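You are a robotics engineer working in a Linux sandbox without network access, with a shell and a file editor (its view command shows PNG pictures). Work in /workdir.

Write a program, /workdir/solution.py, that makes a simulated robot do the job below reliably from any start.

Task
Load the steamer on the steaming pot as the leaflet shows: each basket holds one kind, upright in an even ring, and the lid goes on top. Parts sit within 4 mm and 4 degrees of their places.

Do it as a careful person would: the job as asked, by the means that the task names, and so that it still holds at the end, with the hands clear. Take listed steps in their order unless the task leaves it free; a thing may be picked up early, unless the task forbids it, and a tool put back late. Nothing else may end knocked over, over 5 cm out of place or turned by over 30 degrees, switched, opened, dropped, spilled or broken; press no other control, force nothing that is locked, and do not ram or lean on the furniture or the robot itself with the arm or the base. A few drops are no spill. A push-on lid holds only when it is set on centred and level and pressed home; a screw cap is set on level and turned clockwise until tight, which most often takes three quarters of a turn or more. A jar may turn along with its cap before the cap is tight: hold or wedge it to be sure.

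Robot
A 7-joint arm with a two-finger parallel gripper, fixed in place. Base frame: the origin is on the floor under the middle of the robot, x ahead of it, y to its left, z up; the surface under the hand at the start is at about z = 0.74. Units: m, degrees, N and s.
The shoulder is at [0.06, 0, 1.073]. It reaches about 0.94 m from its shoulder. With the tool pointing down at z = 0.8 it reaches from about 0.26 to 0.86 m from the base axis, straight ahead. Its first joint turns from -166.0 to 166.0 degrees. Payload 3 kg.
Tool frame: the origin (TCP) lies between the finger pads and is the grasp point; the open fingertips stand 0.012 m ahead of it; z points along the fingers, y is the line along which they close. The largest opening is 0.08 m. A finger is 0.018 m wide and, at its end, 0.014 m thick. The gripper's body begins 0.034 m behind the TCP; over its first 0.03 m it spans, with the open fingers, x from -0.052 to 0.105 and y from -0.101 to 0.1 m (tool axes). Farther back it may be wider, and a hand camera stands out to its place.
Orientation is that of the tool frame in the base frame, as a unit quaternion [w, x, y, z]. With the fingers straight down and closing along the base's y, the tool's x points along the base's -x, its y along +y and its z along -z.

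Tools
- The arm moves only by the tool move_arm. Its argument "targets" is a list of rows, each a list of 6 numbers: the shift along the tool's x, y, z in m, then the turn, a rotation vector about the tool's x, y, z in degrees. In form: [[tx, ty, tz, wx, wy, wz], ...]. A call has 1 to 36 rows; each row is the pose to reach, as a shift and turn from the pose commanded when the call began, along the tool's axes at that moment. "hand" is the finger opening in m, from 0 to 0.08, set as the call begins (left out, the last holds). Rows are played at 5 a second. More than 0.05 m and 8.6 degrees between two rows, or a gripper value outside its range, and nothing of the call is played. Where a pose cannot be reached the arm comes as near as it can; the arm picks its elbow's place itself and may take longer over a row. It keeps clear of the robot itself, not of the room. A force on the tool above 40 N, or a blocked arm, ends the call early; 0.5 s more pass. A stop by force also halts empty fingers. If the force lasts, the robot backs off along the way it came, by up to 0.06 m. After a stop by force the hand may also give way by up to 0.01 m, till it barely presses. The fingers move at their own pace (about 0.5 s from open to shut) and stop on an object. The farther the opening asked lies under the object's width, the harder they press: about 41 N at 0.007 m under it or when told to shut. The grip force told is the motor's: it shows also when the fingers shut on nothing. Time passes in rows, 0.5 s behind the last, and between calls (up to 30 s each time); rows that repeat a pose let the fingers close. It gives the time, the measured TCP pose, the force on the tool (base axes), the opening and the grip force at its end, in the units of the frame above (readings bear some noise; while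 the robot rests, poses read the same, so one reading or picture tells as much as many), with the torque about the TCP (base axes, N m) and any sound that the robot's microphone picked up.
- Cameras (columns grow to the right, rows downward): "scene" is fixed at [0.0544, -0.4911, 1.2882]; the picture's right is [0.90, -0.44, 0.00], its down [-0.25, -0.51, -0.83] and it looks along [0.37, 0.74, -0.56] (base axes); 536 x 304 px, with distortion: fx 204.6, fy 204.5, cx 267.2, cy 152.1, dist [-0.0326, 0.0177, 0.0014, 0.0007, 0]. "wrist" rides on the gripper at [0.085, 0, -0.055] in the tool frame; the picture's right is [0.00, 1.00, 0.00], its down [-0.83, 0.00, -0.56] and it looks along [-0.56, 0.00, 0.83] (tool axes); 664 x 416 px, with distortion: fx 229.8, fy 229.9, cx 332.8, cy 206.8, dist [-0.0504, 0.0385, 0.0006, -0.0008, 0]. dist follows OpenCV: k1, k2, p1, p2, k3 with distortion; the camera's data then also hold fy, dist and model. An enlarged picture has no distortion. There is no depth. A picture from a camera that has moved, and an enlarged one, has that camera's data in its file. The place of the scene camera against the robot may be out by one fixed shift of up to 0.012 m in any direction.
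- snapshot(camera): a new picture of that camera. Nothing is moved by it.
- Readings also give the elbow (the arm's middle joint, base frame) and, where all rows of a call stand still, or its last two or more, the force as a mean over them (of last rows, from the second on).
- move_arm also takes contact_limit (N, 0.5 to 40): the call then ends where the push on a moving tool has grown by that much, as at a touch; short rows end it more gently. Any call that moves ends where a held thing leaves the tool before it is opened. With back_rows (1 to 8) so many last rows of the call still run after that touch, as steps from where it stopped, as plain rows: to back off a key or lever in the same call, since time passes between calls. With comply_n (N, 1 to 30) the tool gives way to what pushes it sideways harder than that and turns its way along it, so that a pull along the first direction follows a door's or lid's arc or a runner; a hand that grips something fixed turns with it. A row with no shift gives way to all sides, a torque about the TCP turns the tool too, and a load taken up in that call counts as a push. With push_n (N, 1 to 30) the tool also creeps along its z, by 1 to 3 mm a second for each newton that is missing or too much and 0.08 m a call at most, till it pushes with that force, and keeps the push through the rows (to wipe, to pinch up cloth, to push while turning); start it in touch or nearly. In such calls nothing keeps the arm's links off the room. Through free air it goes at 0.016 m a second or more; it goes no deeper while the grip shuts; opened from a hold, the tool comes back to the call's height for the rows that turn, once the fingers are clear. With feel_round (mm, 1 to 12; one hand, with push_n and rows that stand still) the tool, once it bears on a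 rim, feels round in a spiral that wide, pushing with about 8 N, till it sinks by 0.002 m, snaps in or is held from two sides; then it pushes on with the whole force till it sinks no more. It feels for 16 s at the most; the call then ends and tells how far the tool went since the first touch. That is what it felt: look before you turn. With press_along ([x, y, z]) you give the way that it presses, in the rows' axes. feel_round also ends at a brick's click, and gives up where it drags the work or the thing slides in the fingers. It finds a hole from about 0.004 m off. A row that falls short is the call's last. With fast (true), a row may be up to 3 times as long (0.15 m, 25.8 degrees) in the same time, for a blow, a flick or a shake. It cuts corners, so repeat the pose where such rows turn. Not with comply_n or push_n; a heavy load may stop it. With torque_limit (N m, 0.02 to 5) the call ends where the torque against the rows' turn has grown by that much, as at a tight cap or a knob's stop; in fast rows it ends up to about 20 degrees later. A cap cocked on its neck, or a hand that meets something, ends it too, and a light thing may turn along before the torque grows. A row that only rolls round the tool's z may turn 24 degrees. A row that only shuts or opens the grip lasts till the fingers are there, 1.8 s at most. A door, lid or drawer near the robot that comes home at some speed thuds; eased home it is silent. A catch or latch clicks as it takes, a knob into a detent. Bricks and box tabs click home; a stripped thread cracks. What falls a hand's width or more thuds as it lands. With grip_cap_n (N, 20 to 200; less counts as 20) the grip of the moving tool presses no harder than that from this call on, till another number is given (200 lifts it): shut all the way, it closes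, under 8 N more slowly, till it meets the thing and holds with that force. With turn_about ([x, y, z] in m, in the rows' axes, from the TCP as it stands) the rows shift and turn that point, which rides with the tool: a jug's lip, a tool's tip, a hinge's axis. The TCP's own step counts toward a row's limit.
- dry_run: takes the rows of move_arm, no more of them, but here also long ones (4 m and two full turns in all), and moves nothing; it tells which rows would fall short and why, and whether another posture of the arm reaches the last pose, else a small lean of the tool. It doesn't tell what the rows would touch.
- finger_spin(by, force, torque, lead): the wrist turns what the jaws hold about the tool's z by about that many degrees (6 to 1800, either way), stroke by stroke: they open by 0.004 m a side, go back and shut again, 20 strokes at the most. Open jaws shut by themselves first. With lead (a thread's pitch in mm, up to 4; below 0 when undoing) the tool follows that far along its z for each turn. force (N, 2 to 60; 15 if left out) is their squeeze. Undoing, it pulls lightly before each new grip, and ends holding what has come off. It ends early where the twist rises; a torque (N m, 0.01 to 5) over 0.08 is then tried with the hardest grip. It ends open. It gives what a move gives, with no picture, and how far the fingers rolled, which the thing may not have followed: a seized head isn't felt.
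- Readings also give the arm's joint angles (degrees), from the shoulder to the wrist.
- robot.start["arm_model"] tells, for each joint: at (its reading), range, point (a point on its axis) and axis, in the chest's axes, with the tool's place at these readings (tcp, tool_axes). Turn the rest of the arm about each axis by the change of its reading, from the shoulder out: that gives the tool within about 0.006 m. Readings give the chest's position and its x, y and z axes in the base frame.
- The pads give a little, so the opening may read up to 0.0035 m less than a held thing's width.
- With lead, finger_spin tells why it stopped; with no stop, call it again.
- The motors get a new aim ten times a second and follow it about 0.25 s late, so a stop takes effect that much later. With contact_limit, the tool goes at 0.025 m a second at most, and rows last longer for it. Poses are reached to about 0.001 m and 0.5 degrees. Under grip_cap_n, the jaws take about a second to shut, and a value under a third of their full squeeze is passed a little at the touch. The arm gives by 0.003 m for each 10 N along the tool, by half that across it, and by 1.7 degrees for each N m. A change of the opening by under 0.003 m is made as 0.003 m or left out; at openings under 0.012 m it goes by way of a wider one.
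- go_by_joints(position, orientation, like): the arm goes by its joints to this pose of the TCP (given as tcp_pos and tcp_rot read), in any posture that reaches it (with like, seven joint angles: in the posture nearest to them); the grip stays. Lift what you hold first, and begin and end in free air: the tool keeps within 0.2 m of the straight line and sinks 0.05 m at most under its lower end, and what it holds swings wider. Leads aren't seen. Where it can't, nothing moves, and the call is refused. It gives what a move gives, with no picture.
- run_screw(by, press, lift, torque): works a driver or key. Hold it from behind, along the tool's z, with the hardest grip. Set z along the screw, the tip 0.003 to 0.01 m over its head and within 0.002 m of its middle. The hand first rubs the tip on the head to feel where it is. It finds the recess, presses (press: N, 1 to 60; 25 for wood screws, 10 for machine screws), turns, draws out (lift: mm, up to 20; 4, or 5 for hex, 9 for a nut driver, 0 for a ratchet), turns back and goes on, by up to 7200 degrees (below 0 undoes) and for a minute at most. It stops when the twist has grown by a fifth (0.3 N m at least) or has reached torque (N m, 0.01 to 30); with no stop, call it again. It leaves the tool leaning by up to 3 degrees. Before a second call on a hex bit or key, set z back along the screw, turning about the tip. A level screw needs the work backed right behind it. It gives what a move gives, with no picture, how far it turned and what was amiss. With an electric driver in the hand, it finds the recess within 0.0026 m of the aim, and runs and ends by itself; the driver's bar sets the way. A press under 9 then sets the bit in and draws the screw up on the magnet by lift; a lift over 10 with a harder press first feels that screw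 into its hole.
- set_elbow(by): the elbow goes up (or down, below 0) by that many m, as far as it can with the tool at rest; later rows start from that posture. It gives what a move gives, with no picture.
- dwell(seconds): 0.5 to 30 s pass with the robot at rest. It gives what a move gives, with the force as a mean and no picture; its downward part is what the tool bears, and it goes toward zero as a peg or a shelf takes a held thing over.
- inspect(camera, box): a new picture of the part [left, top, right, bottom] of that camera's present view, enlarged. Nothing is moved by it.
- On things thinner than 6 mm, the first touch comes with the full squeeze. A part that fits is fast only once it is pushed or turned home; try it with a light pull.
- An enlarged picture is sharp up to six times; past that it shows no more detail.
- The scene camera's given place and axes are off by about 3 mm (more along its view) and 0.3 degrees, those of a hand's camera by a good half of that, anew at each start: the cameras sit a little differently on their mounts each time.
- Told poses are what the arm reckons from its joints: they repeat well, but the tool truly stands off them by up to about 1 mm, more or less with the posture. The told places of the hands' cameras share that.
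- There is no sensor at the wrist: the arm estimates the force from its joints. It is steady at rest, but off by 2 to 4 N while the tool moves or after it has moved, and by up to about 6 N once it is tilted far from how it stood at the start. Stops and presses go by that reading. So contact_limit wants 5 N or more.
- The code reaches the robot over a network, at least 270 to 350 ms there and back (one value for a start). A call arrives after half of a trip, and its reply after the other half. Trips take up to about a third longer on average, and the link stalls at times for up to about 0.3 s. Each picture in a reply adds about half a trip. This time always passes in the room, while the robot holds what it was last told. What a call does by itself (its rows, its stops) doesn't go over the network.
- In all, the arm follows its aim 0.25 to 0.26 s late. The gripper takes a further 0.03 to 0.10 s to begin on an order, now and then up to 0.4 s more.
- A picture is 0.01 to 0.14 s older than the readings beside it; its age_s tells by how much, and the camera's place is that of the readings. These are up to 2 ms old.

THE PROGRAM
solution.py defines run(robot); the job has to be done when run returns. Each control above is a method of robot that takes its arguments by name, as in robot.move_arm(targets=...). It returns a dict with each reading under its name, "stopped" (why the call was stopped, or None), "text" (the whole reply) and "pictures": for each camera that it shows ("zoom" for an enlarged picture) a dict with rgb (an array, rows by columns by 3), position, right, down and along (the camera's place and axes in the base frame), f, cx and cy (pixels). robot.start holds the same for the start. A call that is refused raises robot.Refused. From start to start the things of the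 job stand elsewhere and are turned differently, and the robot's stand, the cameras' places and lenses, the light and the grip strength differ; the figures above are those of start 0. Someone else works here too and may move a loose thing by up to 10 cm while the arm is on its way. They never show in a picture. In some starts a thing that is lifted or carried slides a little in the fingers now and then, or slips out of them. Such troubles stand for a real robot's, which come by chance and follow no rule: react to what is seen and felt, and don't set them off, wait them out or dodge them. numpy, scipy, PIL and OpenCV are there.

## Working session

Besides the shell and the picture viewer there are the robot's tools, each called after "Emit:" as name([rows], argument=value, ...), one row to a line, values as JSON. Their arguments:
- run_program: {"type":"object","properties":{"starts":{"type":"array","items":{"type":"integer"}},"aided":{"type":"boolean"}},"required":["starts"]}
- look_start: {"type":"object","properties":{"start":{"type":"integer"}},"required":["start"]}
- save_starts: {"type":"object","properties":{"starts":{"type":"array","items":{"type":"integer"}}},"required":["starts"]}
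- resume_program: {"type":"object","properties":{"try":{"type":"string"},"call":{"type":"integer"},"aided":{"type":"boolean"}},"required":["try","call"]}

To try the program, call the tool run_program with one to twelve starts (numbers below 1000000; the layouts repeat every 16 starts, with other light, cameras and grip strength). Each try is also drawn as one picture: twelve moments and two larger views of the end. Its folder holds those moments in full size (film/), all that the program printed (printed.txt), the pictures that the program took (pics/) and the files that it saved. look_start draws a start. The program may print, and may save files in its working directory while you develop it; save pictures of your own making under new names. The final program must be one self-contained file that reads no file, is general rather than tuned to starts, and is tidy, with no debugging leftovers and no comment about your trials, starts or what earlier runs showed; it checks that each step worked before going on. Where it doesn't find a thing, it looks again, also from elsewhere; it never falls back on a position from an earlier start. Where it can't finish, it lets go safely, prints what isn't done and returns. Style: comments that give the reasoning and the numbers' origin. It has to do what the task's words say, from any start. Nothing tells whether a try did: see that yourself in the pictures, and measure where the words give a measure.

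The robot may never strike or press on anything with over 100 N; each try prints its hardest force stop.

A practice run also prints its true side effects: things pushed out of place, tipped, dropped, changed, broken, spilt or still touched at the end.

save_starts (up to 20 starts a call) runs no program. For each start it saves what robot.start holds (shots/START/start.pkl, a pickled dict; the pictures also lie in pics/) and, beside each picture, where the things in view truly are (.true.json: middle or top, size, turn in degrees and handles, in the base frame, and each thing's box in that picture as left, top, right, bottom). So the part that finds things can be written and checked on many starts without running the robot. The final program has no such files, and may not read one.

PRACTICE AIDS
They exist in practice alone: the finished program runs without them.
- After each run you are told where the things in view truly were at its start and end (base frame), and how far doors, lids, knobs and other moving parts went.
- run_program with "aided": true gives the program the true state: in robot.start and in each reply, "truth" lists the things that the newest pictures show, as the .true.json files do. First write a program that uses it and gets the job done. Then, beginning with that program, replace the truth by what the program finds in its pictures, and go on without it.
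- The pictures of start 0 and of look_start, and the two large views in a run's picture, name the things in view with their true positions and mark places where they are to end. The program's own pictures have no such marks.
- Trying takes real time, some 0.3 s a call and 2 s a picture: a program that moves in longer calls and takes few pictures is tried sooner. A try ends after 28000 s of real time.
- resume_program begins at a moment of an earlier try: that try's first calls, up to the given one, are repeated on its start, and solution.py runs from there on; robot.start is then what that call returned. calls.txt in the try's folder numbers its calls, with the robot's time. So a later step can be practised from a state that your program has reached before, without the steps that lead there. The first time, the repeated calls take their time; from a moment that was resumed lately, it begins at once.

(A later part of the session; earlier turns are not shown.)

View /workdir/work/m_wrist0.png

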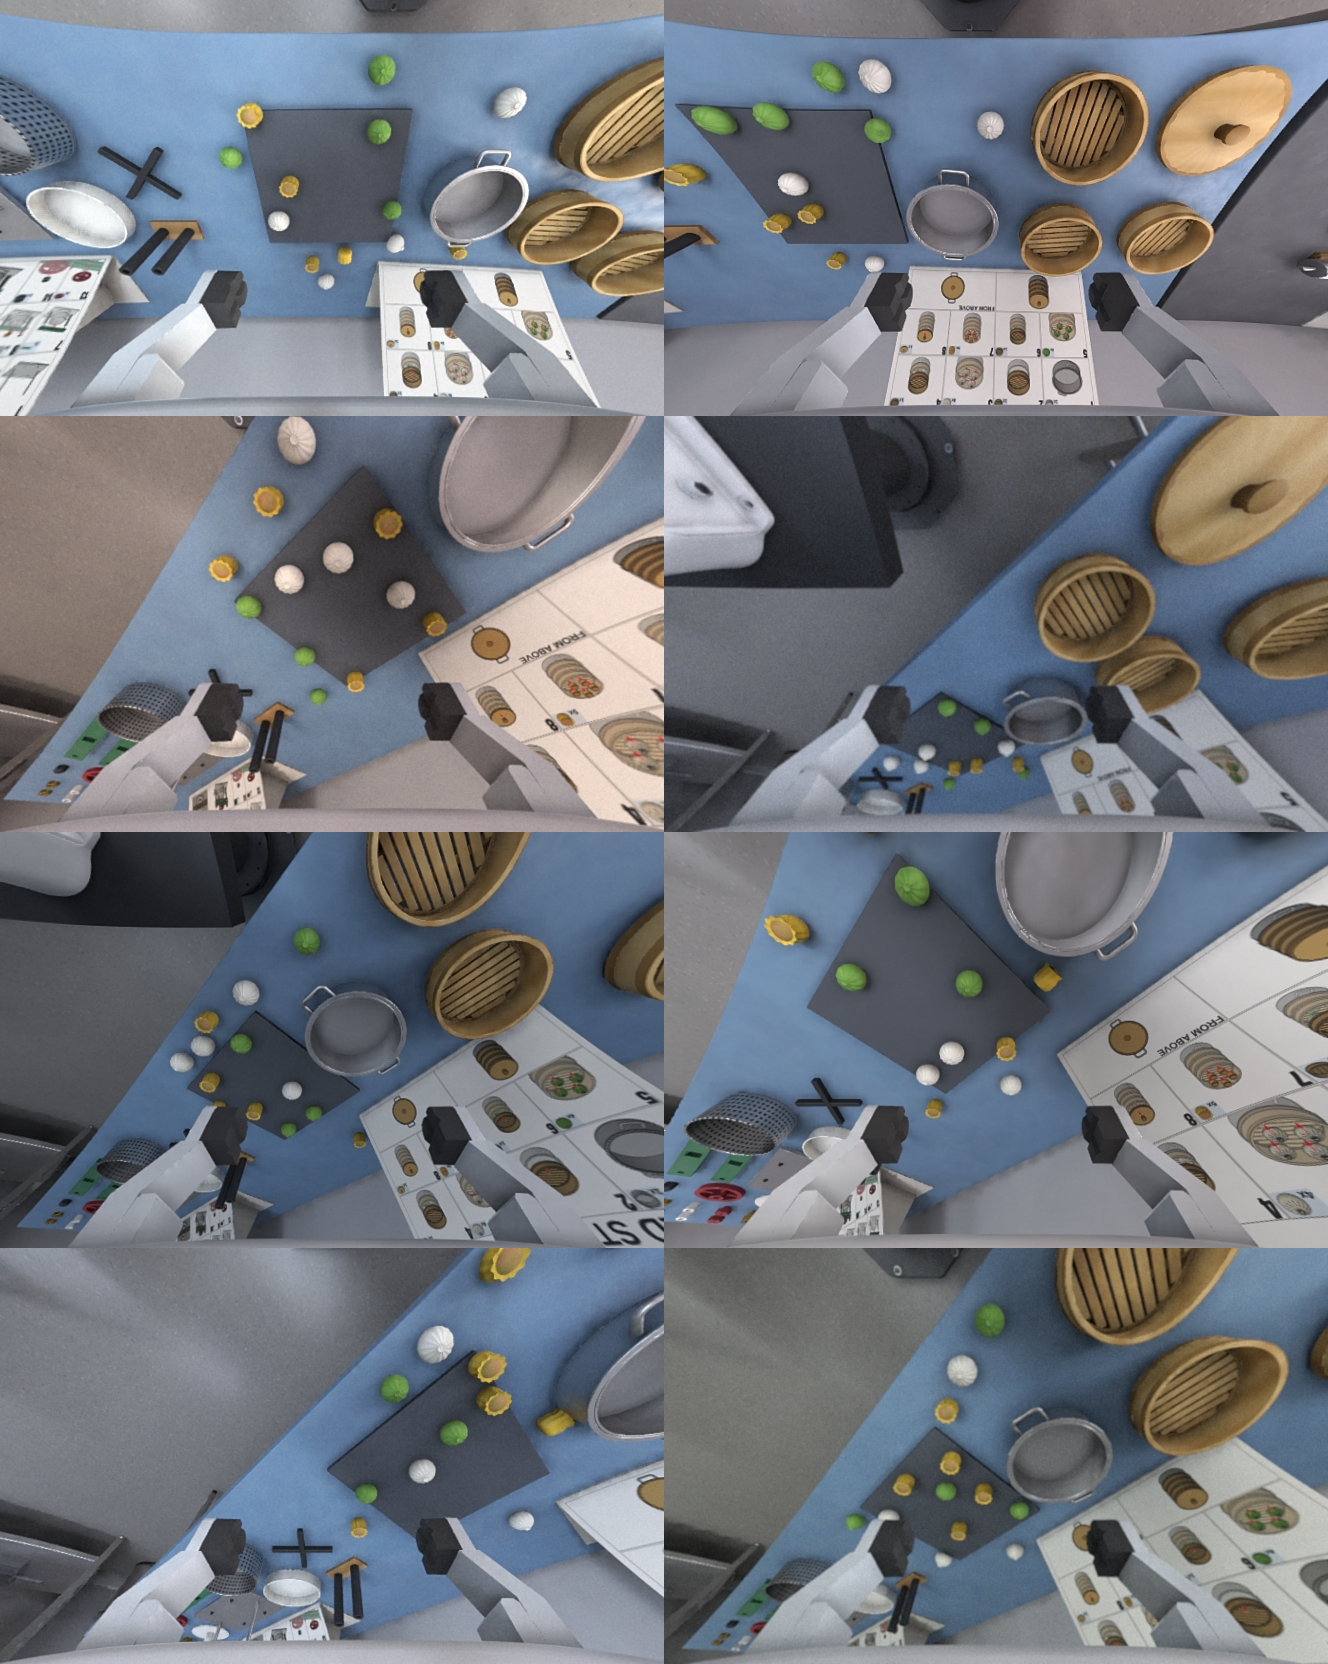

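View /workdir/work/m_wrist1.png

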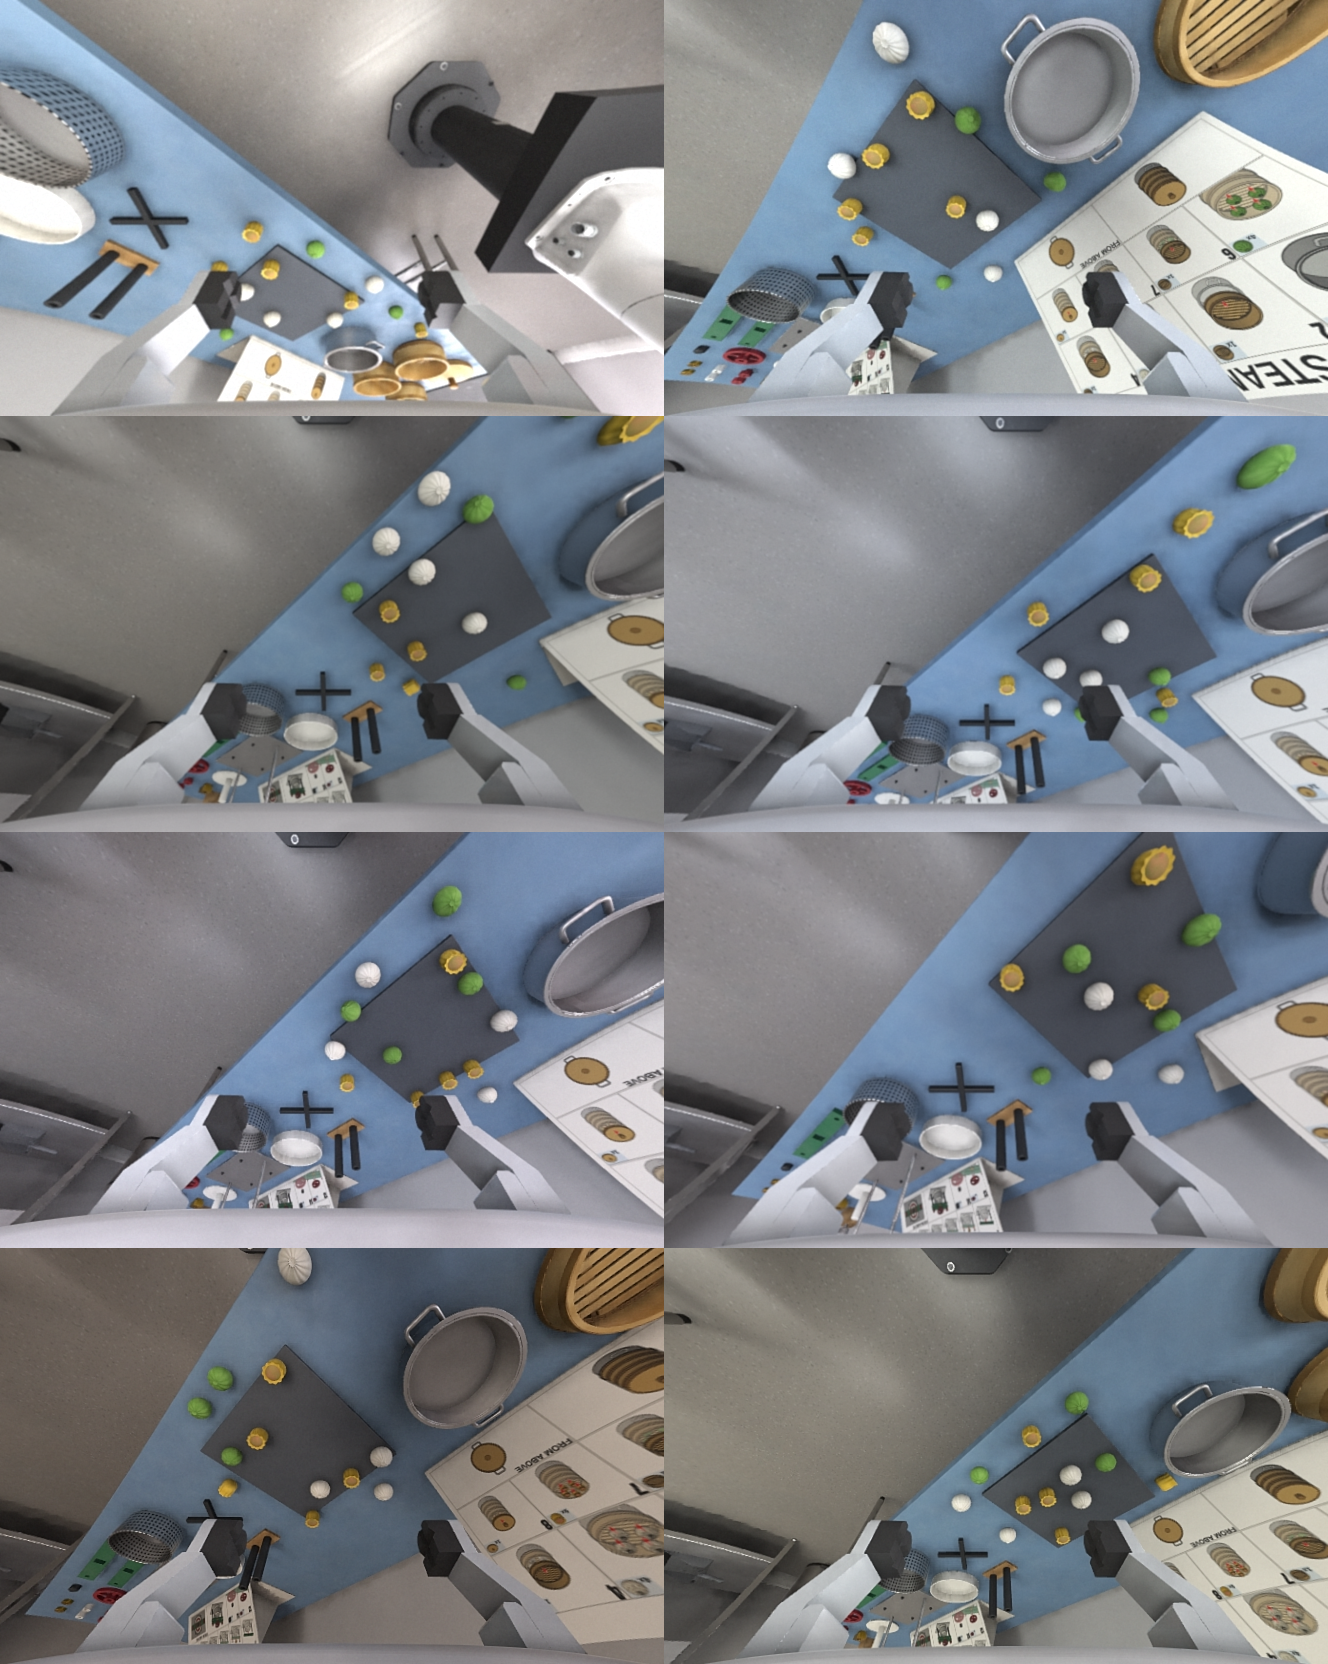

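View /workdir/work/m_scene0.png

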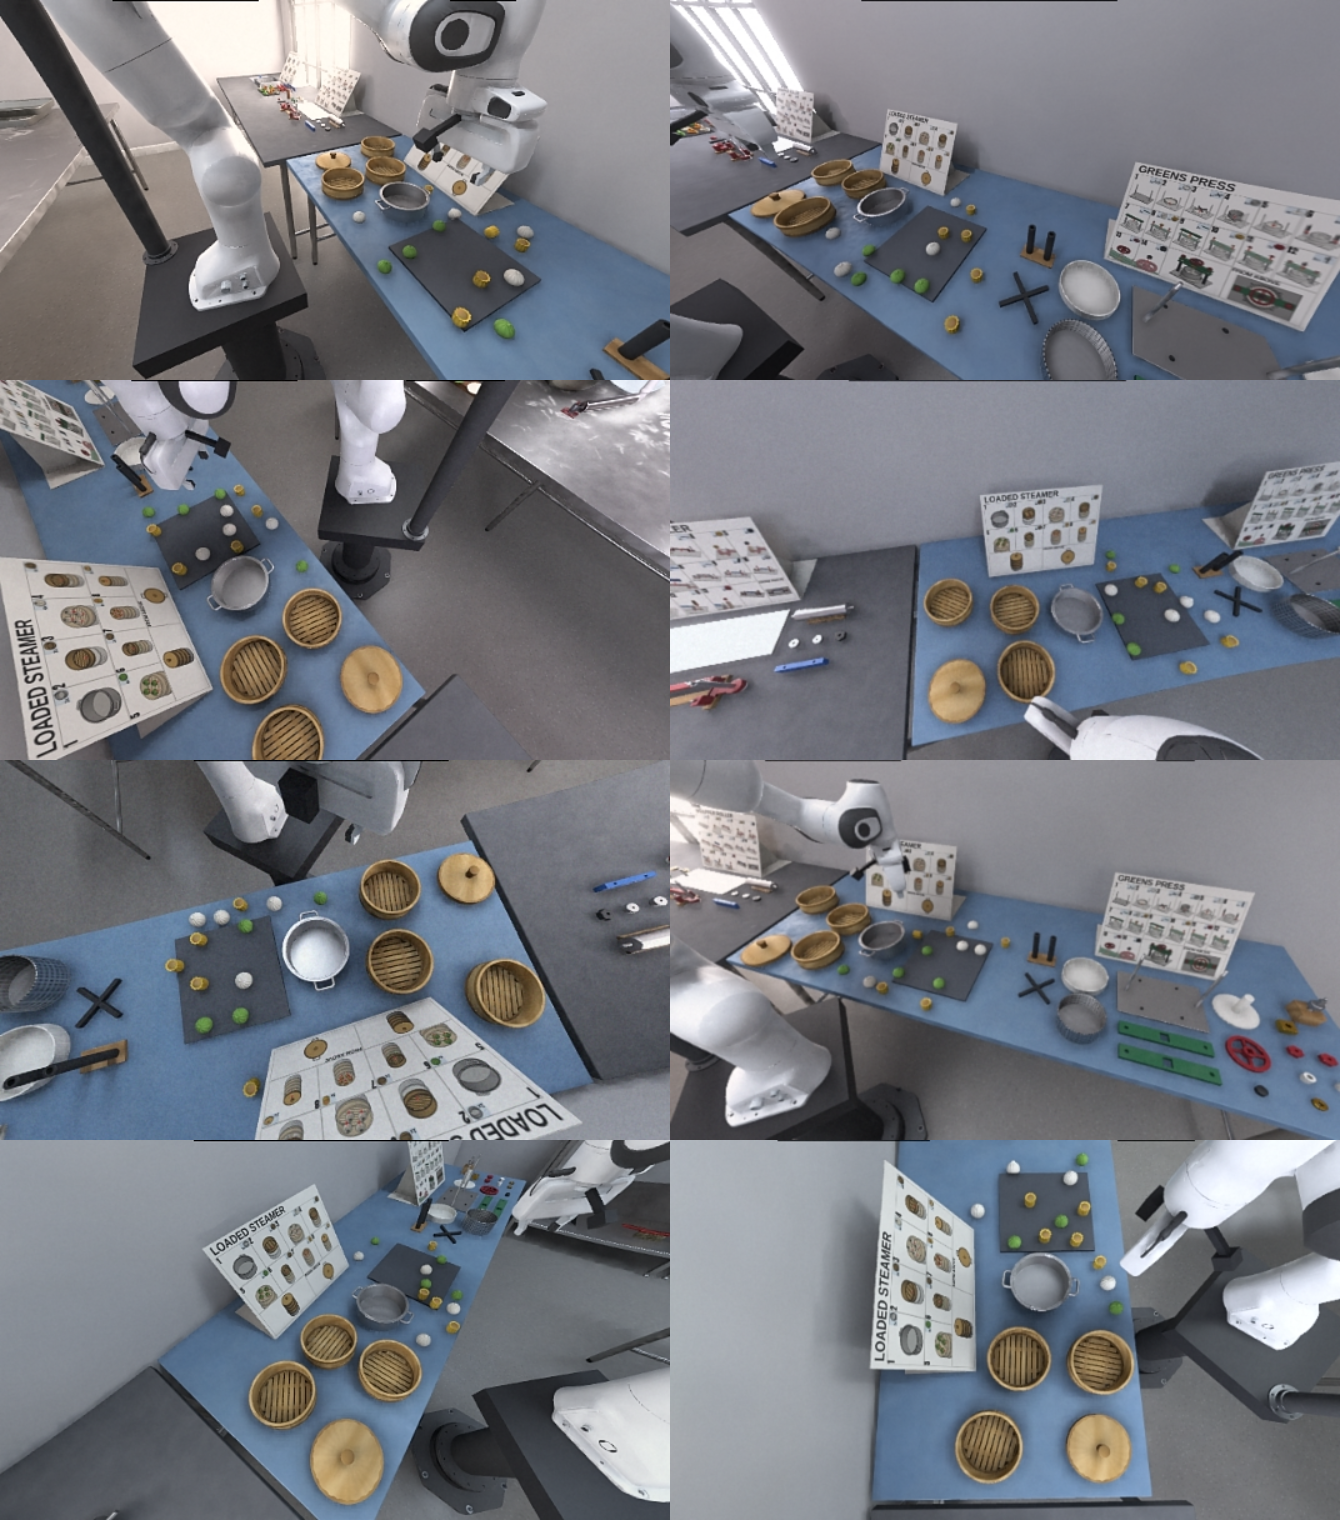

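```bash
cd /workdir; cat > work/lib0.py <<'E'
import numpy as np, cv2, pickle
from scipy.spatial.transform import Rotation as Rot, Slerp
def q2R(q): return Rot.from_quat([q[1],q[2],q[3],q[0]]).as_matrix()
def R2q(R):
    q=Rot.from_matrix(R).as_quat(); return [q[3],q[0],q[1],q[2]]
DOWN=np.diag([-1.,1,-1])
def Rz(a): return Rot.from_euler('z',a,degrees=True).as_matrix()
def Ry(a): return Rot.from_euler('y',a,degrees=True).as_matrix()
def Rx(a): return Rot.from_euler('x',a,degrees=True).as_matrix()
class Arm:
    def __init__(s,robot):
        s.r=robot; s.last=robot.start; s.p=np.array(robot.start['tcp_pos']); s.R=q2R(robot.start['tcp_rot'])
    def rows(s,p,R,step=0.04,turn=8):
        d=s.R.T@(np.array(p)-s.p); w=Rot.from_matrix(s.R.T@R).as_rotvec(degrees=True)
        n=max(1,int(np.ceil(max(np.linalg.norm(d)/step,np.linalg.norm(w)/turn))))
        return [list(map(float,np.r_[d,w]*(i+1)/n)) for i in range(n)]
    def go(s,p,R,step=0.04,turn=8,**k):
        rows=s.rows(p,R,step,turn)
        s.last=s.r.move_arm(targets=rows,**k); s.p=np.array(p,float); s.R=R
        if s.last['stopped']:
            print('STOP',s.last['stopped']); s.p=np.array(s.last['tcp_pos']); s.R=q2R(s.last['tcp_rot'])
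        return s.last
E
cat work/lib0.py > solution.py; cat >> solution.py <<'E'
def run(robot):
    a=Arm(robot)
    r=a.go([0.55,0.09,1.05],Ry(-25)@DOWN)
    print(r['text']); print(r.keys(), r['pictures'].keys())
    r=robot.snapshot(camera='wrist'); print(r['text'])
    for box in [[200,60,460,330],[220,80,340,200],[320,80,440,200],[220,180,340,300],[320,180,440,300]]:
        r=robot.inspect(camera='wrist',box=box); print(r['text']); print({k:(v if k!='rgb' else v.shape) for k,v in r['pictures']['zoom'].items()})
E
```

```text
(no output)
```

Emit:
run_program(starts=[1], aided=true)

```text
start 1: the program ran to its end; ended at 5 s after 7 calls; force stops 0; side effects: none; picture: runs/003_start1/film.png
truly, at the start (base frame, m): steaming pot middle [0.555, 0.018, 0.77], turned -96.0 degrees; bamboo basket middle [0.622, 0.224, 0.768], turned -85.0 degrees; white bun middle [0.493, -0.269, 0.766], turned -13.0 degrees; white bun middle [0.325, -0.076, 0.756], turned 165.0 degrees; white bun middle [0.394, 0.087, 0.756], turned -113.0 degrees; white bun middle [0.711, -0.193, 0.756], turned 13.0 degrees; bamboo basket middle [0.618, 0.438, 0.768], turned -22.0 degrees; round green dumpling middle [0.387, -0.323, 0.764], turned 129.0 degrees; round green dumpling middle [0.4, -0.088, 0.76], turned -12.0 degrees; round green dumpling middle [0.326, -0.143, 0.754], turned -106.0 degrees; round green dumpling middle [0.378, -0.243, 0.764], turned -9.0 degrees; bamboo basket middle [0.397, 0.231, 0.768], turned -9.0 degrees; open yellow dumpling middle [0.348, -0.451, 0.755], turned -154.0 degrees; open yellow dumpling middle [0.478, -0.436, 0.755], turned -162.0 degrees; open yellow dumpling middle [0.554, -0.262, 0.765], turned 27.0 degrees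; open yellow dumpling middle [0.696, -0.274, 0.755], turned -153.0 degrees
truly, at the end (base frame, m): steaming pot middle [0.555, 0.018, 0.77], turned -96.0 degrees; bamboo basket middle [0.622, 0.224, 0.768], turned -85.0 degrees; white bun middle [0.493, -0.269, 0.766], turned -13.0 degrees; white bun middle [0.325, -0.076, 0.756], turned 165.0 degrees; white bun middle [0.394, 0.087, 0.756], turned -113.0 degrees; white bun middle [0.711, -0.193, 0.756], turned 13.0 degrees; bamboo basket middle [0.618, 0.438, 0.768], turned -22.0 degrees; round green dumpling middle [0.387, -0.323, 0.764], turned 129.0 degrees; round green dumpling middle [0.4, -0.088, 0.76], turned -12.0 degrees; round green dumpling middle [0.326, -0.143, 0.754], turned -106.0 degrees; round green dumpling middle [0.378, -0.243, 0.764], turned -9.0 degrees; bamboo basket middle [0.397, 0.231, 0.768], turned -9.0 degrees; open yellow dumpling middle [0.348, -0.451, 0.755], turned -154.0 degrees; open yellow dumpling middle [0.478, -0.436, 0.755], turned -162.0 degrees; open yellow dumpling middle [0.554, -0.262, 0.765], turned 27.0 degrees; open yellow dumpling middle [0.696, -0.274, 0.755], turned -153.0 degrees
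time: 1.7
tcp_pos: [0.5504, 0.0905, 1.0497]
tcp_rot: [0.214, 0.0, 0.977, -0.001]
force: [0.6, 0.3, 0.8]
wrist_torque: [0.28, 0.14, 0.02]
finger_gap: 0.0799
grip_force: 0.1
joint angles: [24.0, -16.0, -14.0, 147.4, -19.1, 24.9, 25.4]
elbow: [0.059, -0.0222, 1.3991]
joints allow a turn about the tool's z of: [150.0, -260.0]
chest position: [-0.0001, 0.0001, 1.073]
chest axes: [[1.0, 0.0, 0.0], [0.0, 1.0, 0.0], [0.0, 0.0, 1.0]]
dict_keys(['stopped', 'text', 'time', 'tcp_pos', 'tcp_rot', 'force', 'wrist_torque', 'finger_gap', 'grip_force', 'joint angles', 'elbow', "joints allow a turn about the tool's z of", 'chest position', 'chest axes', 'truth', 'pictures']) dict_keys([])
taken
1.51 times; it has an f, cx and cy of its own
{'position': array([0.4502, 0.09  , 1.063 ]), 'right': array([ 0.0021,  1.    , -0.001 ]), 'down': array([ 5.142e-01, -3.000e-04,  8.577e-01]), 'along': array([ 0.8577, -0.0023, -0.5142]), 'f': 347.3, 'cx': 335.7, 'cy': 225.8, 'age_s': 0.031, 'rgb': (415, 664, 3)}
3.40 times; it has an f, cx and cy of its own
{'position': array([0.4502, 0.09  , 1.063 ]), 'right': array([ 2.1e-03,  1.0e+00, -9.0e-04]), 'down': array([ 5.143e-01, -3.000e-04,  8.577e-01]), 'along': array([ 0.8577, -0.0024, -0.5143]), 'f': 780.8, 'cx': 513.9, 'cy': 437.9, 'age_s': 0.043, 'rgb': (415, 664, 3)}
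3.39 times; it has an f, cx and cy of its own
{'position': array([0.4502, 0.09  , 1.063 ]), 'right': array([ 0.0021,  1.    , -0.001 ]), 'down': array([ 5.143e-01, -3.000e-04,  8.577e-01]), 'along': array([ 0.8577, -0.0024, -0.5143]), 'f': 779.6, 'cx': 168.6, 'cy': 437.8, 'age_s': 0.041, 'rgb': (415, 664, 3)}
3.42 times; it has an f, cx and cy of its own
{'position': array([0.4502, 0.09  , 1.063 ]), 'right': array([ 2.1e-03,  1.0e+00, -9.0e-04]), 'down': array([ 5.143e-01, -3.000e-04,  8.577e-01]), 'along': array([ 0.8577, -0.0024, -0.5143]), 'f': 785.2, 'cx': 514.7, 'cy': 92.6, 'age_s': 0.03, 'rgb': (415, 664, 3)}
3.41 times; it has an f, cx and cy of its own
{'position': array([0.4502, 0.09  , 1.063 ]), 'right': array([ 2.1e-03,  1.0e+00, -9.0e-04]), 'down': array([ 5.143e-01, -3.000e-04,  8.577e-01]), 'along': array([ 0.8577, -0.0023, -0.5143]), 'f': 784.6, 'cx': 168.1, 'cy': 92.6, 'age_s': 0.018, 'rgb': (415, 664, 3)}
```

```bash
cd /workdir; ls runs/003_start1 runs/003_start1/pics runs/003_start1/film; cat runs/003_start1/calls.txt; python3 - <<'E'
import cv2,glob,numpy as np
f=sorted(glob.glob('/workdir/runs/003_start1/pics/*zoom*.png'))
ims=[cv2.imread(x)[::-1,::-1] for x in f]
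cv2.imwrite('/workdir/work/a.png',np.vstack([np.hstack([ims[4],ims[3]]),np.hstack([ims[2],ims[1]])]))
cv2.imwrite('/workdir/work/b.png',cv2.resize(ims[0],None,fx=1.5,fy=1.5))
E
```

```text
runs/003_start1:
calls.txt
film
film.png
pics
printed.txt
solution.py

runs/003_start1/film:
00_0s.png
01_0s.png
02_0s.png
03_0s.png
04_0s.png
05_0s.png
06_5s.png
07_5s.png
08_5s.png
09_5s.png
10_5s.png
11_5s.png

runs/003_start1/pics:
000_scene.json
000_scene.png
000_wrist.json
000_wrist.png
002_wrist.json
002_wrist.png
003_zoom.json
003_zoom.png
004_zoom.json
004_zoom.png
005_zoom.json
005_zoom.png
006_zoom.json
006_zoom.png
007_zoom.json
007_zoom.png
1 1.7 s move_arm
2 2.1 s snapshot
3 2.6 s inspect
4 3.2 s inspect
5 3.8 s inspect
6 4.4 s inspect
7 5.0 s inspect
```

View /workdir/work/a.png

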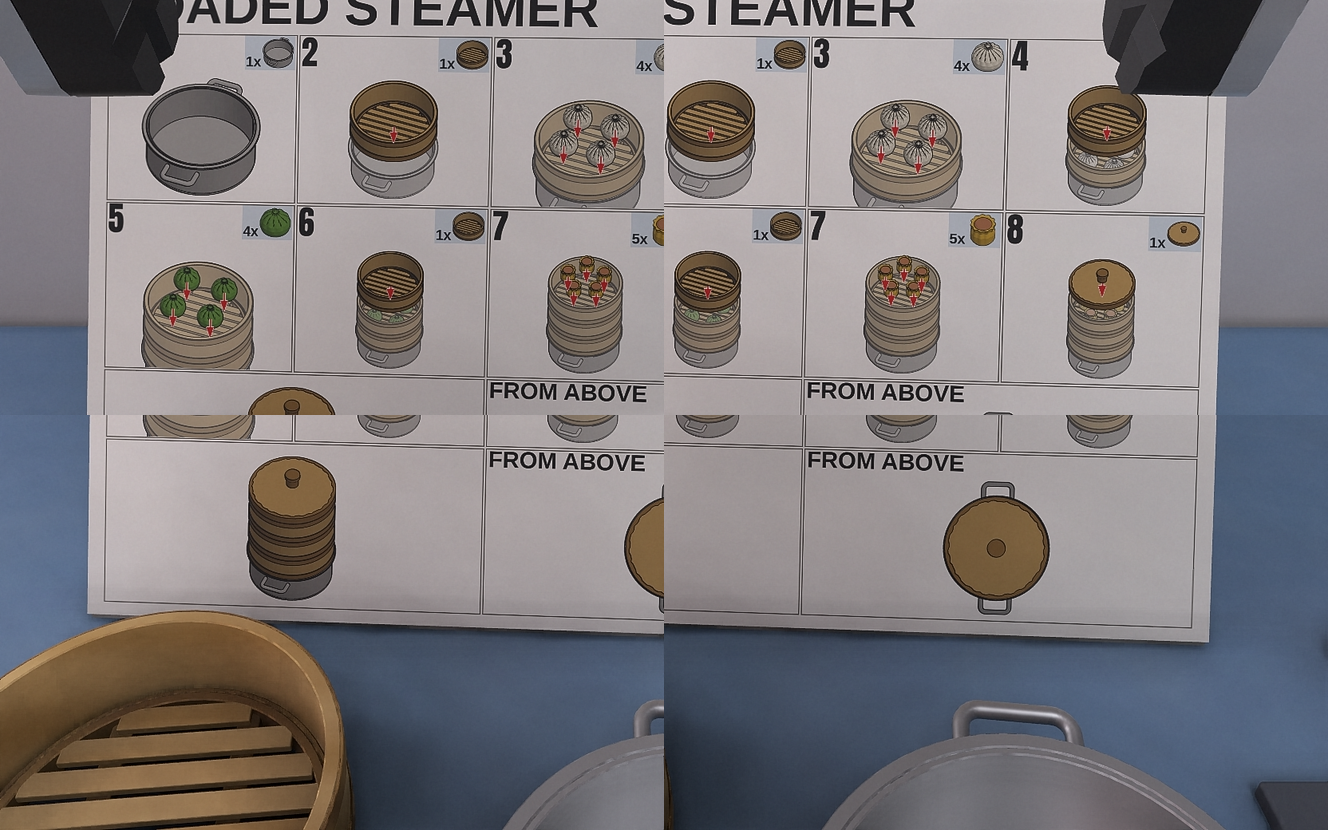

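View /workdir/work/b.png

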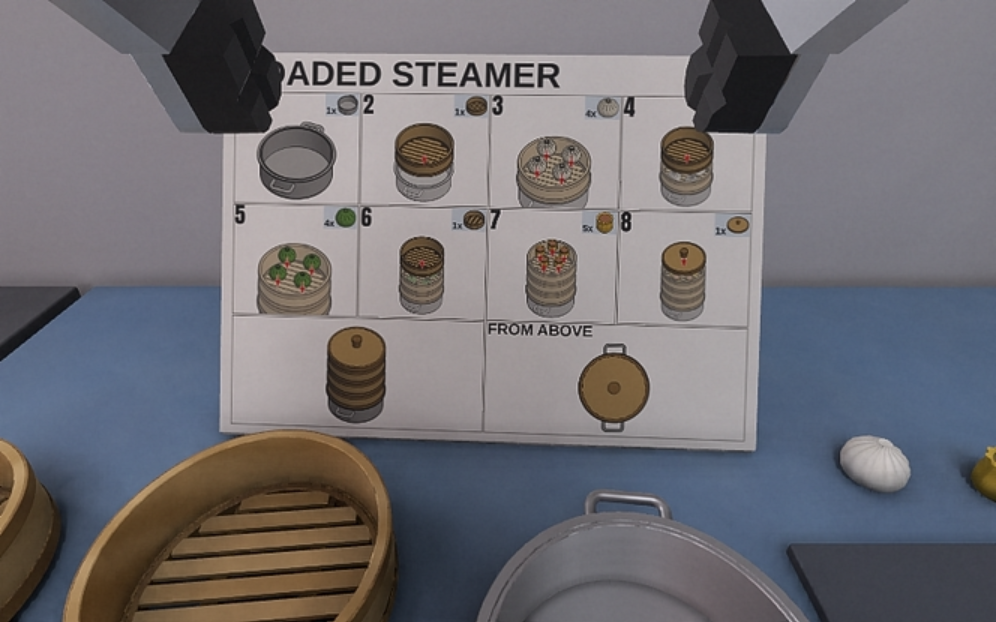

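```bash
cd /workdir; cat work/lib0.py > solution.py; cat >> solution.py <<'E'
def proj(pic,P):
    d=np.array(P)-pic['position']; x,y,z=d@pic['right'],d@pic['down'],d@pic['along']
    return pic['cx']+pic['f']*x/z, pic['cy']+pic['f']*y/z
def run(robot):
    a=Arm(robot)
    # stereo views of the leaflet
    k=0
    for p,t in [([0.55,0.09,1.05],-25),([0.62,0.18,1.02],-25),([0.62,0.0,1.02],-25),([0.66,0.09,1.02],-25)]:
        r=a.go(p,Ry(t)@DOWN)
        r=robot.snapshot(camera='wrist')
        r=robot.inspect(camera='wrist',box=[166,104,498,312])
E
```

```text
(no output)
```

View /workdir/runs/003_start1/film.png

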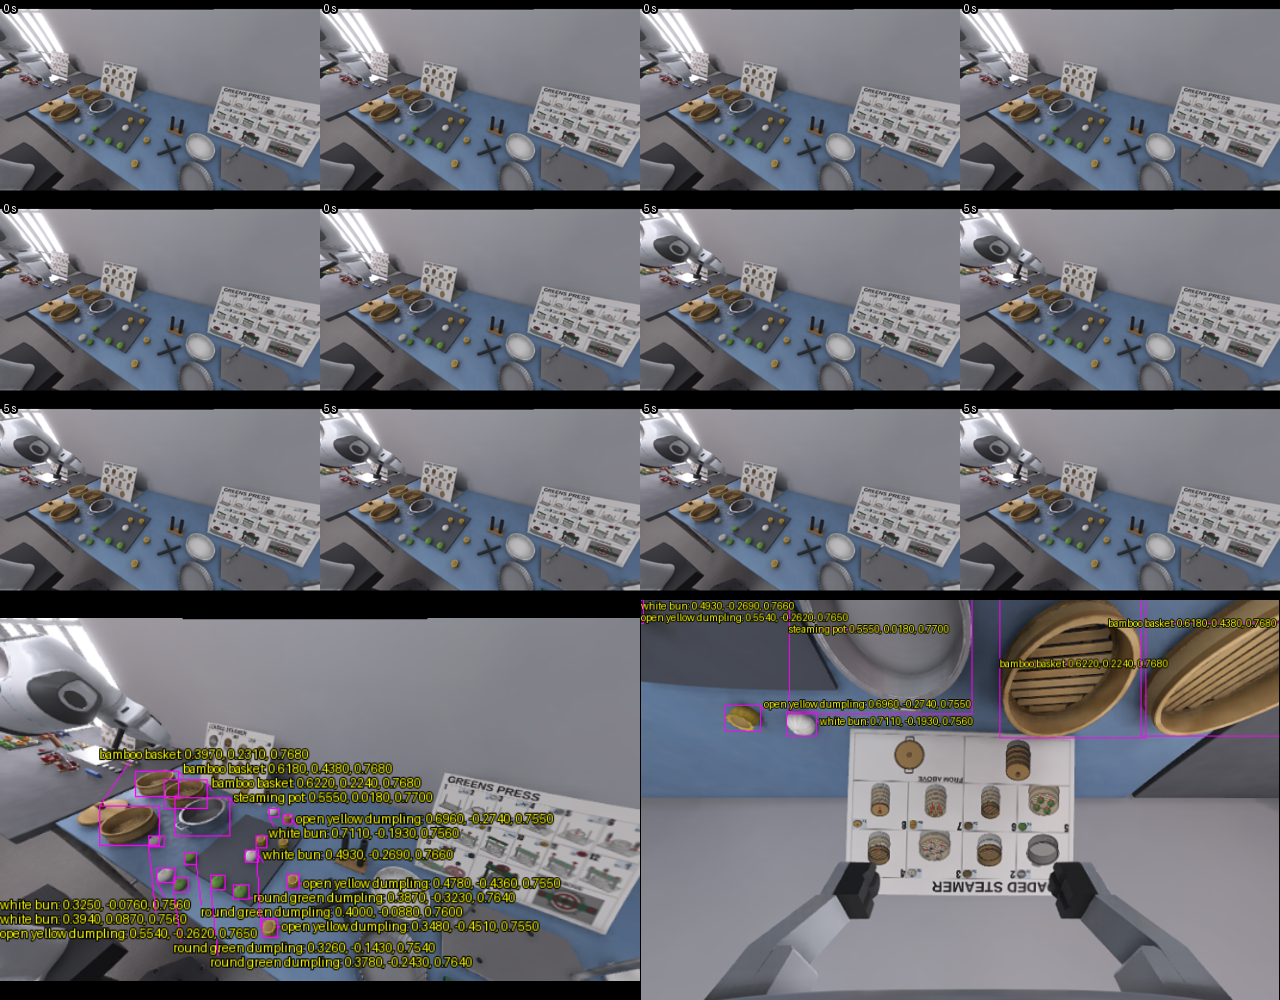

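```bash
cd /workdir; python3 - <<'E'
import json,numpy as np
from scipy.optimize import least_squares
c=json.load(open('runs/003_start1/pics/003_zoom.json'))
def ray(u,v):
    u=663-u/1.5; v=414-v/1.5
    return np.array(c['right'])*(u-c['cx'])/c['f']+np.array(c['down'])*(v-c['cy'])/c['f']+np.array(c['along'])
o=np.array(c['position'])
def hit(u,v,z): r=ray(u,v); return o+r*(z-o[2])/r[2]
BL,BR=hit(220,432,.741),hit(756,449,.741); print(BL,BR,np.linalg.norm(BL-BR))
e=(BR-BL)/np.linalg.norm(BR-BL); r=ray(770,58); t=((BR-o)@e)/(r@e); TR=o+t*r; print(TR,np.linalg.norm(TR-BR))
E
```

```text
[0.75098264 0.30908079 0.741     ] [ 0.73295563 -0.11876456  0.741     ] 0.4282249647213783
[ 0.88091619 -0.12499879  1.00531376] 0.3029735239586229
```

```bash
cd /workdir; cat work/lib0.py > solution.py; cat >> solution.py <<'E'
def run(robot):
    a=Arm(robot)
    BL=np.array([0.751,0.309,0.741]);BR=np.array([0.733,-0.1188,0.741]);TR=np.array([0.881,-0.125,1.0053])
    ex=BR-BL; ey=TR-BR
    n=np.cross(ex,ey); n/=np.linalg.norm(n)
    along=-n; right=-ex/np.linalg.norm(ex); down=np.cross(along,right)
    C=np.array([[0,1,0],[-0.8282,0,-0.5603],[-0.5603,0,0.8282]])
    R=np.array([right,down,along]).T@C
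    R=Rot.from_matrix(R).as_matrix()
    r=a.go([0.55,0.09,1.05],R)
    for u,v in [(.14,.75),(.38,.75),(.62,.75),(.86,.75),(.86,.46),(.62,.46),(.38,.46),(.14,.46),(.26,.2),(.74,.2)]:
        P=BL+u*ex+v*ey
        cam=P+(0.21 if v>.3 else 0.26)*n
        r=a.go(cam-R@np.array([0.085,0,-0.055]),R)
        robot.dwell(seconds=0.5)
        r=robot.inspect(camera='wrist',box=[332-72,207-45,332+72,207+45])
        if v>.3: r=robot.inspect(camera='wrist',box=[332-55,200-34,332+55,200+34])
E
```

```text
(no output)
```

Emit:
run_program(starts=[1])

```text
start 1: the program ran to its end; ended at 46 s after 39 calls; force stops 0; side effects: none; picture: runs/004_start1/film.png
truly, at the start (base frame, m): steaming pot middle [0.555, 0.018, 0.77], turned -96.0 degrees; bamboo basket middle [0.622, 0.224, 0.768], turned -85.0 degrees; white bun middle [0.493, -0.269, 0.766], turned -13.0 degrees; white bun middle [0.325, -0.076, 0.756], turned 165.0 degrees; white bun middle [0.394, 0.087, 0.756], turned -113.0 degrees; white bun middle [0.711, -0.193, 0.756], turned 13.0 degrees; bamboo basket middle [0.618, 0.438, 0.768], turned -22.0 degrees; round green dumpling middle [0.387, -0.323, 0.764], turned 129.0 degrees; round green dumpling middle [0.4, -0.088, 0.76], turned -12.0 degrees; round green dumpling middle [0.326, -0.143, 0.754], turned -106.0 degrees; round green dumpling middle [0.378, -0.243, 0.764], turned -9.0 degrees; bamboo basket middle [0.397, 0.231, 0.768], turned -9.0 degrees; open yellow dumpling middle [0.348, -0.451, 0.755], turned -154.0 degrees; open yellow dumpling middle [0.478, -0.436, 0.755], turned -162.0 degrees; open yellow dumpling middle [0.554, -0.262, 0.765], turned 27.0 degrees; open yellow dumpling middle [0.696, -0.274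, 0.755], turned -153.0 degrees
truly, at the end (base frame, m): steaming pot middle [0.555, 0.018, 0.77], turned -96.0 degrees; bamboo basket middle [0.622, 0.224, 0.768], turned -85.0 degrees; white bun middle [0.493, -0.269, 0.766], turned -13.0 degrees; white bun middle [0.325, -0.076, 0.756], turned 165.0 degrees; white bun middle [0.394, 0.087, 0.756], turned -113.0 degrees; white bun middle [0.711, -0.193, 0.756], turned 13.0 degrees; bamboo basket middle [0.618, 0.438, 0.768], turned -22.0 degrees; round green dumpling middle [0.387, -0.323, 0.764], turned 129.0 degrees; round green dumpling middle [0.4, -0.088, 0.76], turned -12.0 degrees; round green dumpling middle [0.326, -0.143, 0.754], turned -106.0 degrees; round green dumpling middle [0.378, -0.243, 0.764], turned -9.0 degrees; bamboo basket middle [0.397, 0.231, 0.768], turned -9.0 degrees; open yellow dumpling middle [0.348, -0.451, 0.755], turned -154.0 degrees; open yellow dumpling middle [0.478, -0.436, 0.755], turned -162.0 degrees; open yellow dumpling middle [0.554, -0.262, 0.765], turned 27.0 degrees; open yellow dumpling middle [0.696, -0.274, 0.755], turned -153.0 degrees
```

```bash
cd /workdir; python3 - <<'E'
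import cv2,glob,numpy as np
f=sorted(glob.glob('/workdir/runs/004_start1/pics/*zoom*.png')); print(len(f))
ims=[cv2.imread(x)[::-1,::-1] for x in f]
names=['1','2','3','4','8','7','6','5']
for i,n in enumerate(names):
    cv2.imwrite(f'work/panel{n}_wide.png',ims[2*i]); cv2.imwrite(f'work/panel{n}.png',ims[2*i+1])
cv2.imwrite('work/panel9.png',ims[16]);cv2.imwrite('work/panel10.png',ims[17])
g=lambda n: cv2.resize(cv2.imread(f'work/panel{n}.png')[:,140:540],None,fx=1.7,fy=1.7,interpolation=cv2.INTER_CUBIC)
cv2.imwrite('work/a.png',np.vstack([np.hstack([g(2),g(3)]),np.hstack([g(5),g(7)])]))
E
```

```text
18
```

View /workdir/work/a.png

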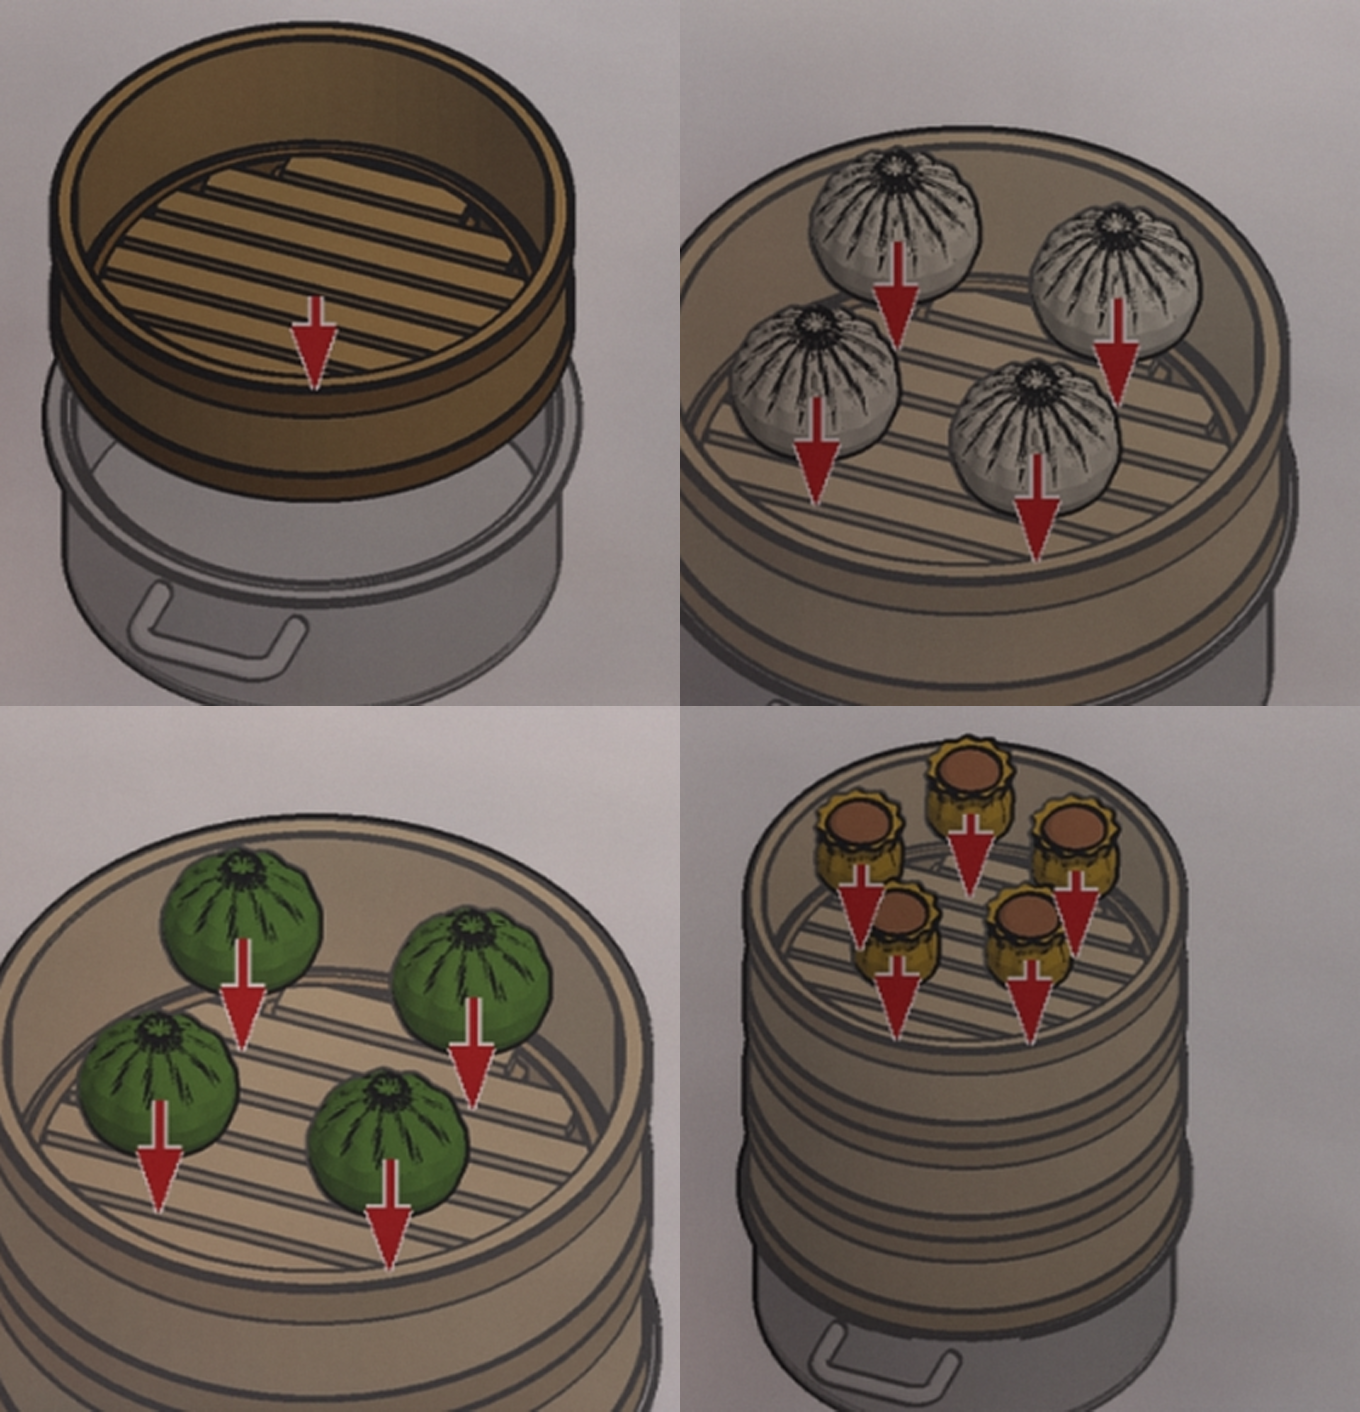

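```bash
cd /workdir; python3 - <<'E'
import cv2,numpy as np
from scipy.optimize import least_squares
for n,N in [(3,4),(5,4),(7,5)]:
    im=cv2.imread(f'work/panel{n}_wide.png').astype(float)
    b,g,r=im[...,0],im[...,1],im[...,2]
    m=((r>2.5*g)&(r>70)).astype(np.uint8)
    k,l,st,c=cv2.connectedComponentsWithStats(m)
    idx=[i for i in range(1,k) if st[i,4]>80]
    P=c[idx]; C=P.mean(0)
    # outline width
    gray=im.mean(2); dark=(gray<0.55*np.median(gray)).astype(np.uint8)
    k2,l2,st2,c2=cv2.connectedComponentsWithStats(dark)
    j=max(range(1,k2),key=lambda i:st2[i,4]*(abs(c2[i,0]-C[0])<60))
    y0=st2[j,1]; 
    rows=[(y,np.flatnonzero(l2[y]==j)) for y in range(y0,415)]
    w=np.array([(y,x.min(),x.max()) for y,x in rows if len(x)])
    print(n,len(P),'centre',C.round(1)); 
    W=w[:,2]-w[:,1]+1
    print(' widths',[(int(a),int(b)) for a,b in zip(w[::12,0],W[::12])])
    def f(p):
        d=(P-C)*[1,-1/p[0]]; return np.hypot(*d.T)-p[1]
    s=least_squares(f,[.7,60]).x; d=(P-C)*[1,-1/s[0]]
    print(' k,r',s,'ang',np.sort(np.degrees(np.arctan2(d[:,1],d[:,0]))).round(1))
g=lambda n: cv2.imread(f'work/panel{n}.png')[:,170:500]
cv2.imwrite('work/a.png',np.vstack([np.hstack([g(1),g('4_wide'),g('6_wide'),g('8_wide')]),np.hstack([g(9),g(10),g(4),g(8)])]))
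E
```

```text
3 4 centre [314.1 263.2]
 widths [(138, 24), (150, 139), (162, 187), (174, 221), (186, 247), (198, 265), (210, 278), (222, 286), (234, 291), (246, 291), (258, 291), (270, 289), (282, 293), (294, 298), (306, 299), (318, 297), (330, 291), (342, 281), (354, 277), (366, 277), (378, 277), (390, 275), (402, 267), (414, 255)]
 k,r [ 0.70775645 74.18503733] ang [-155.1  -64.9   25.   115.1]
5 4 centre [327.3 262.6]
 widths [(138, 29), (150, 135), (162, 184), (174, 216), (186, 240), (198, 257), (210, 269), (222, 276), (234, 280), (246, 278), (258, 274), (270, 264), (282, 250), (294, 230), (306, 201), (318, 162), (330, 96)]
 k,r [ 0.70557322 77.27719618] ang [-155.2  -64.9   25.   115.1]
7 5 centre [314.2 183. ]
 widths [(95, 6), (107, 103), (119, 145), (131, 171), (143, 187), (155, 196), (167, 199), (179, 199), (191, 198), (203, 199), (215, 200), (227, 199), (239, 199), (251, 199), (263, 199), (275, 199), (287, 203), (299, 205), (311, 201), (323, 191), (335, 190), (347, 190), (359, 185), (371, 174), (383, 155), (395, 123), (407, 65)]
 k,r [ 0.70271531 50.71766953] ang [-128.1  -56.2   15.7   88.1  159.8]
```

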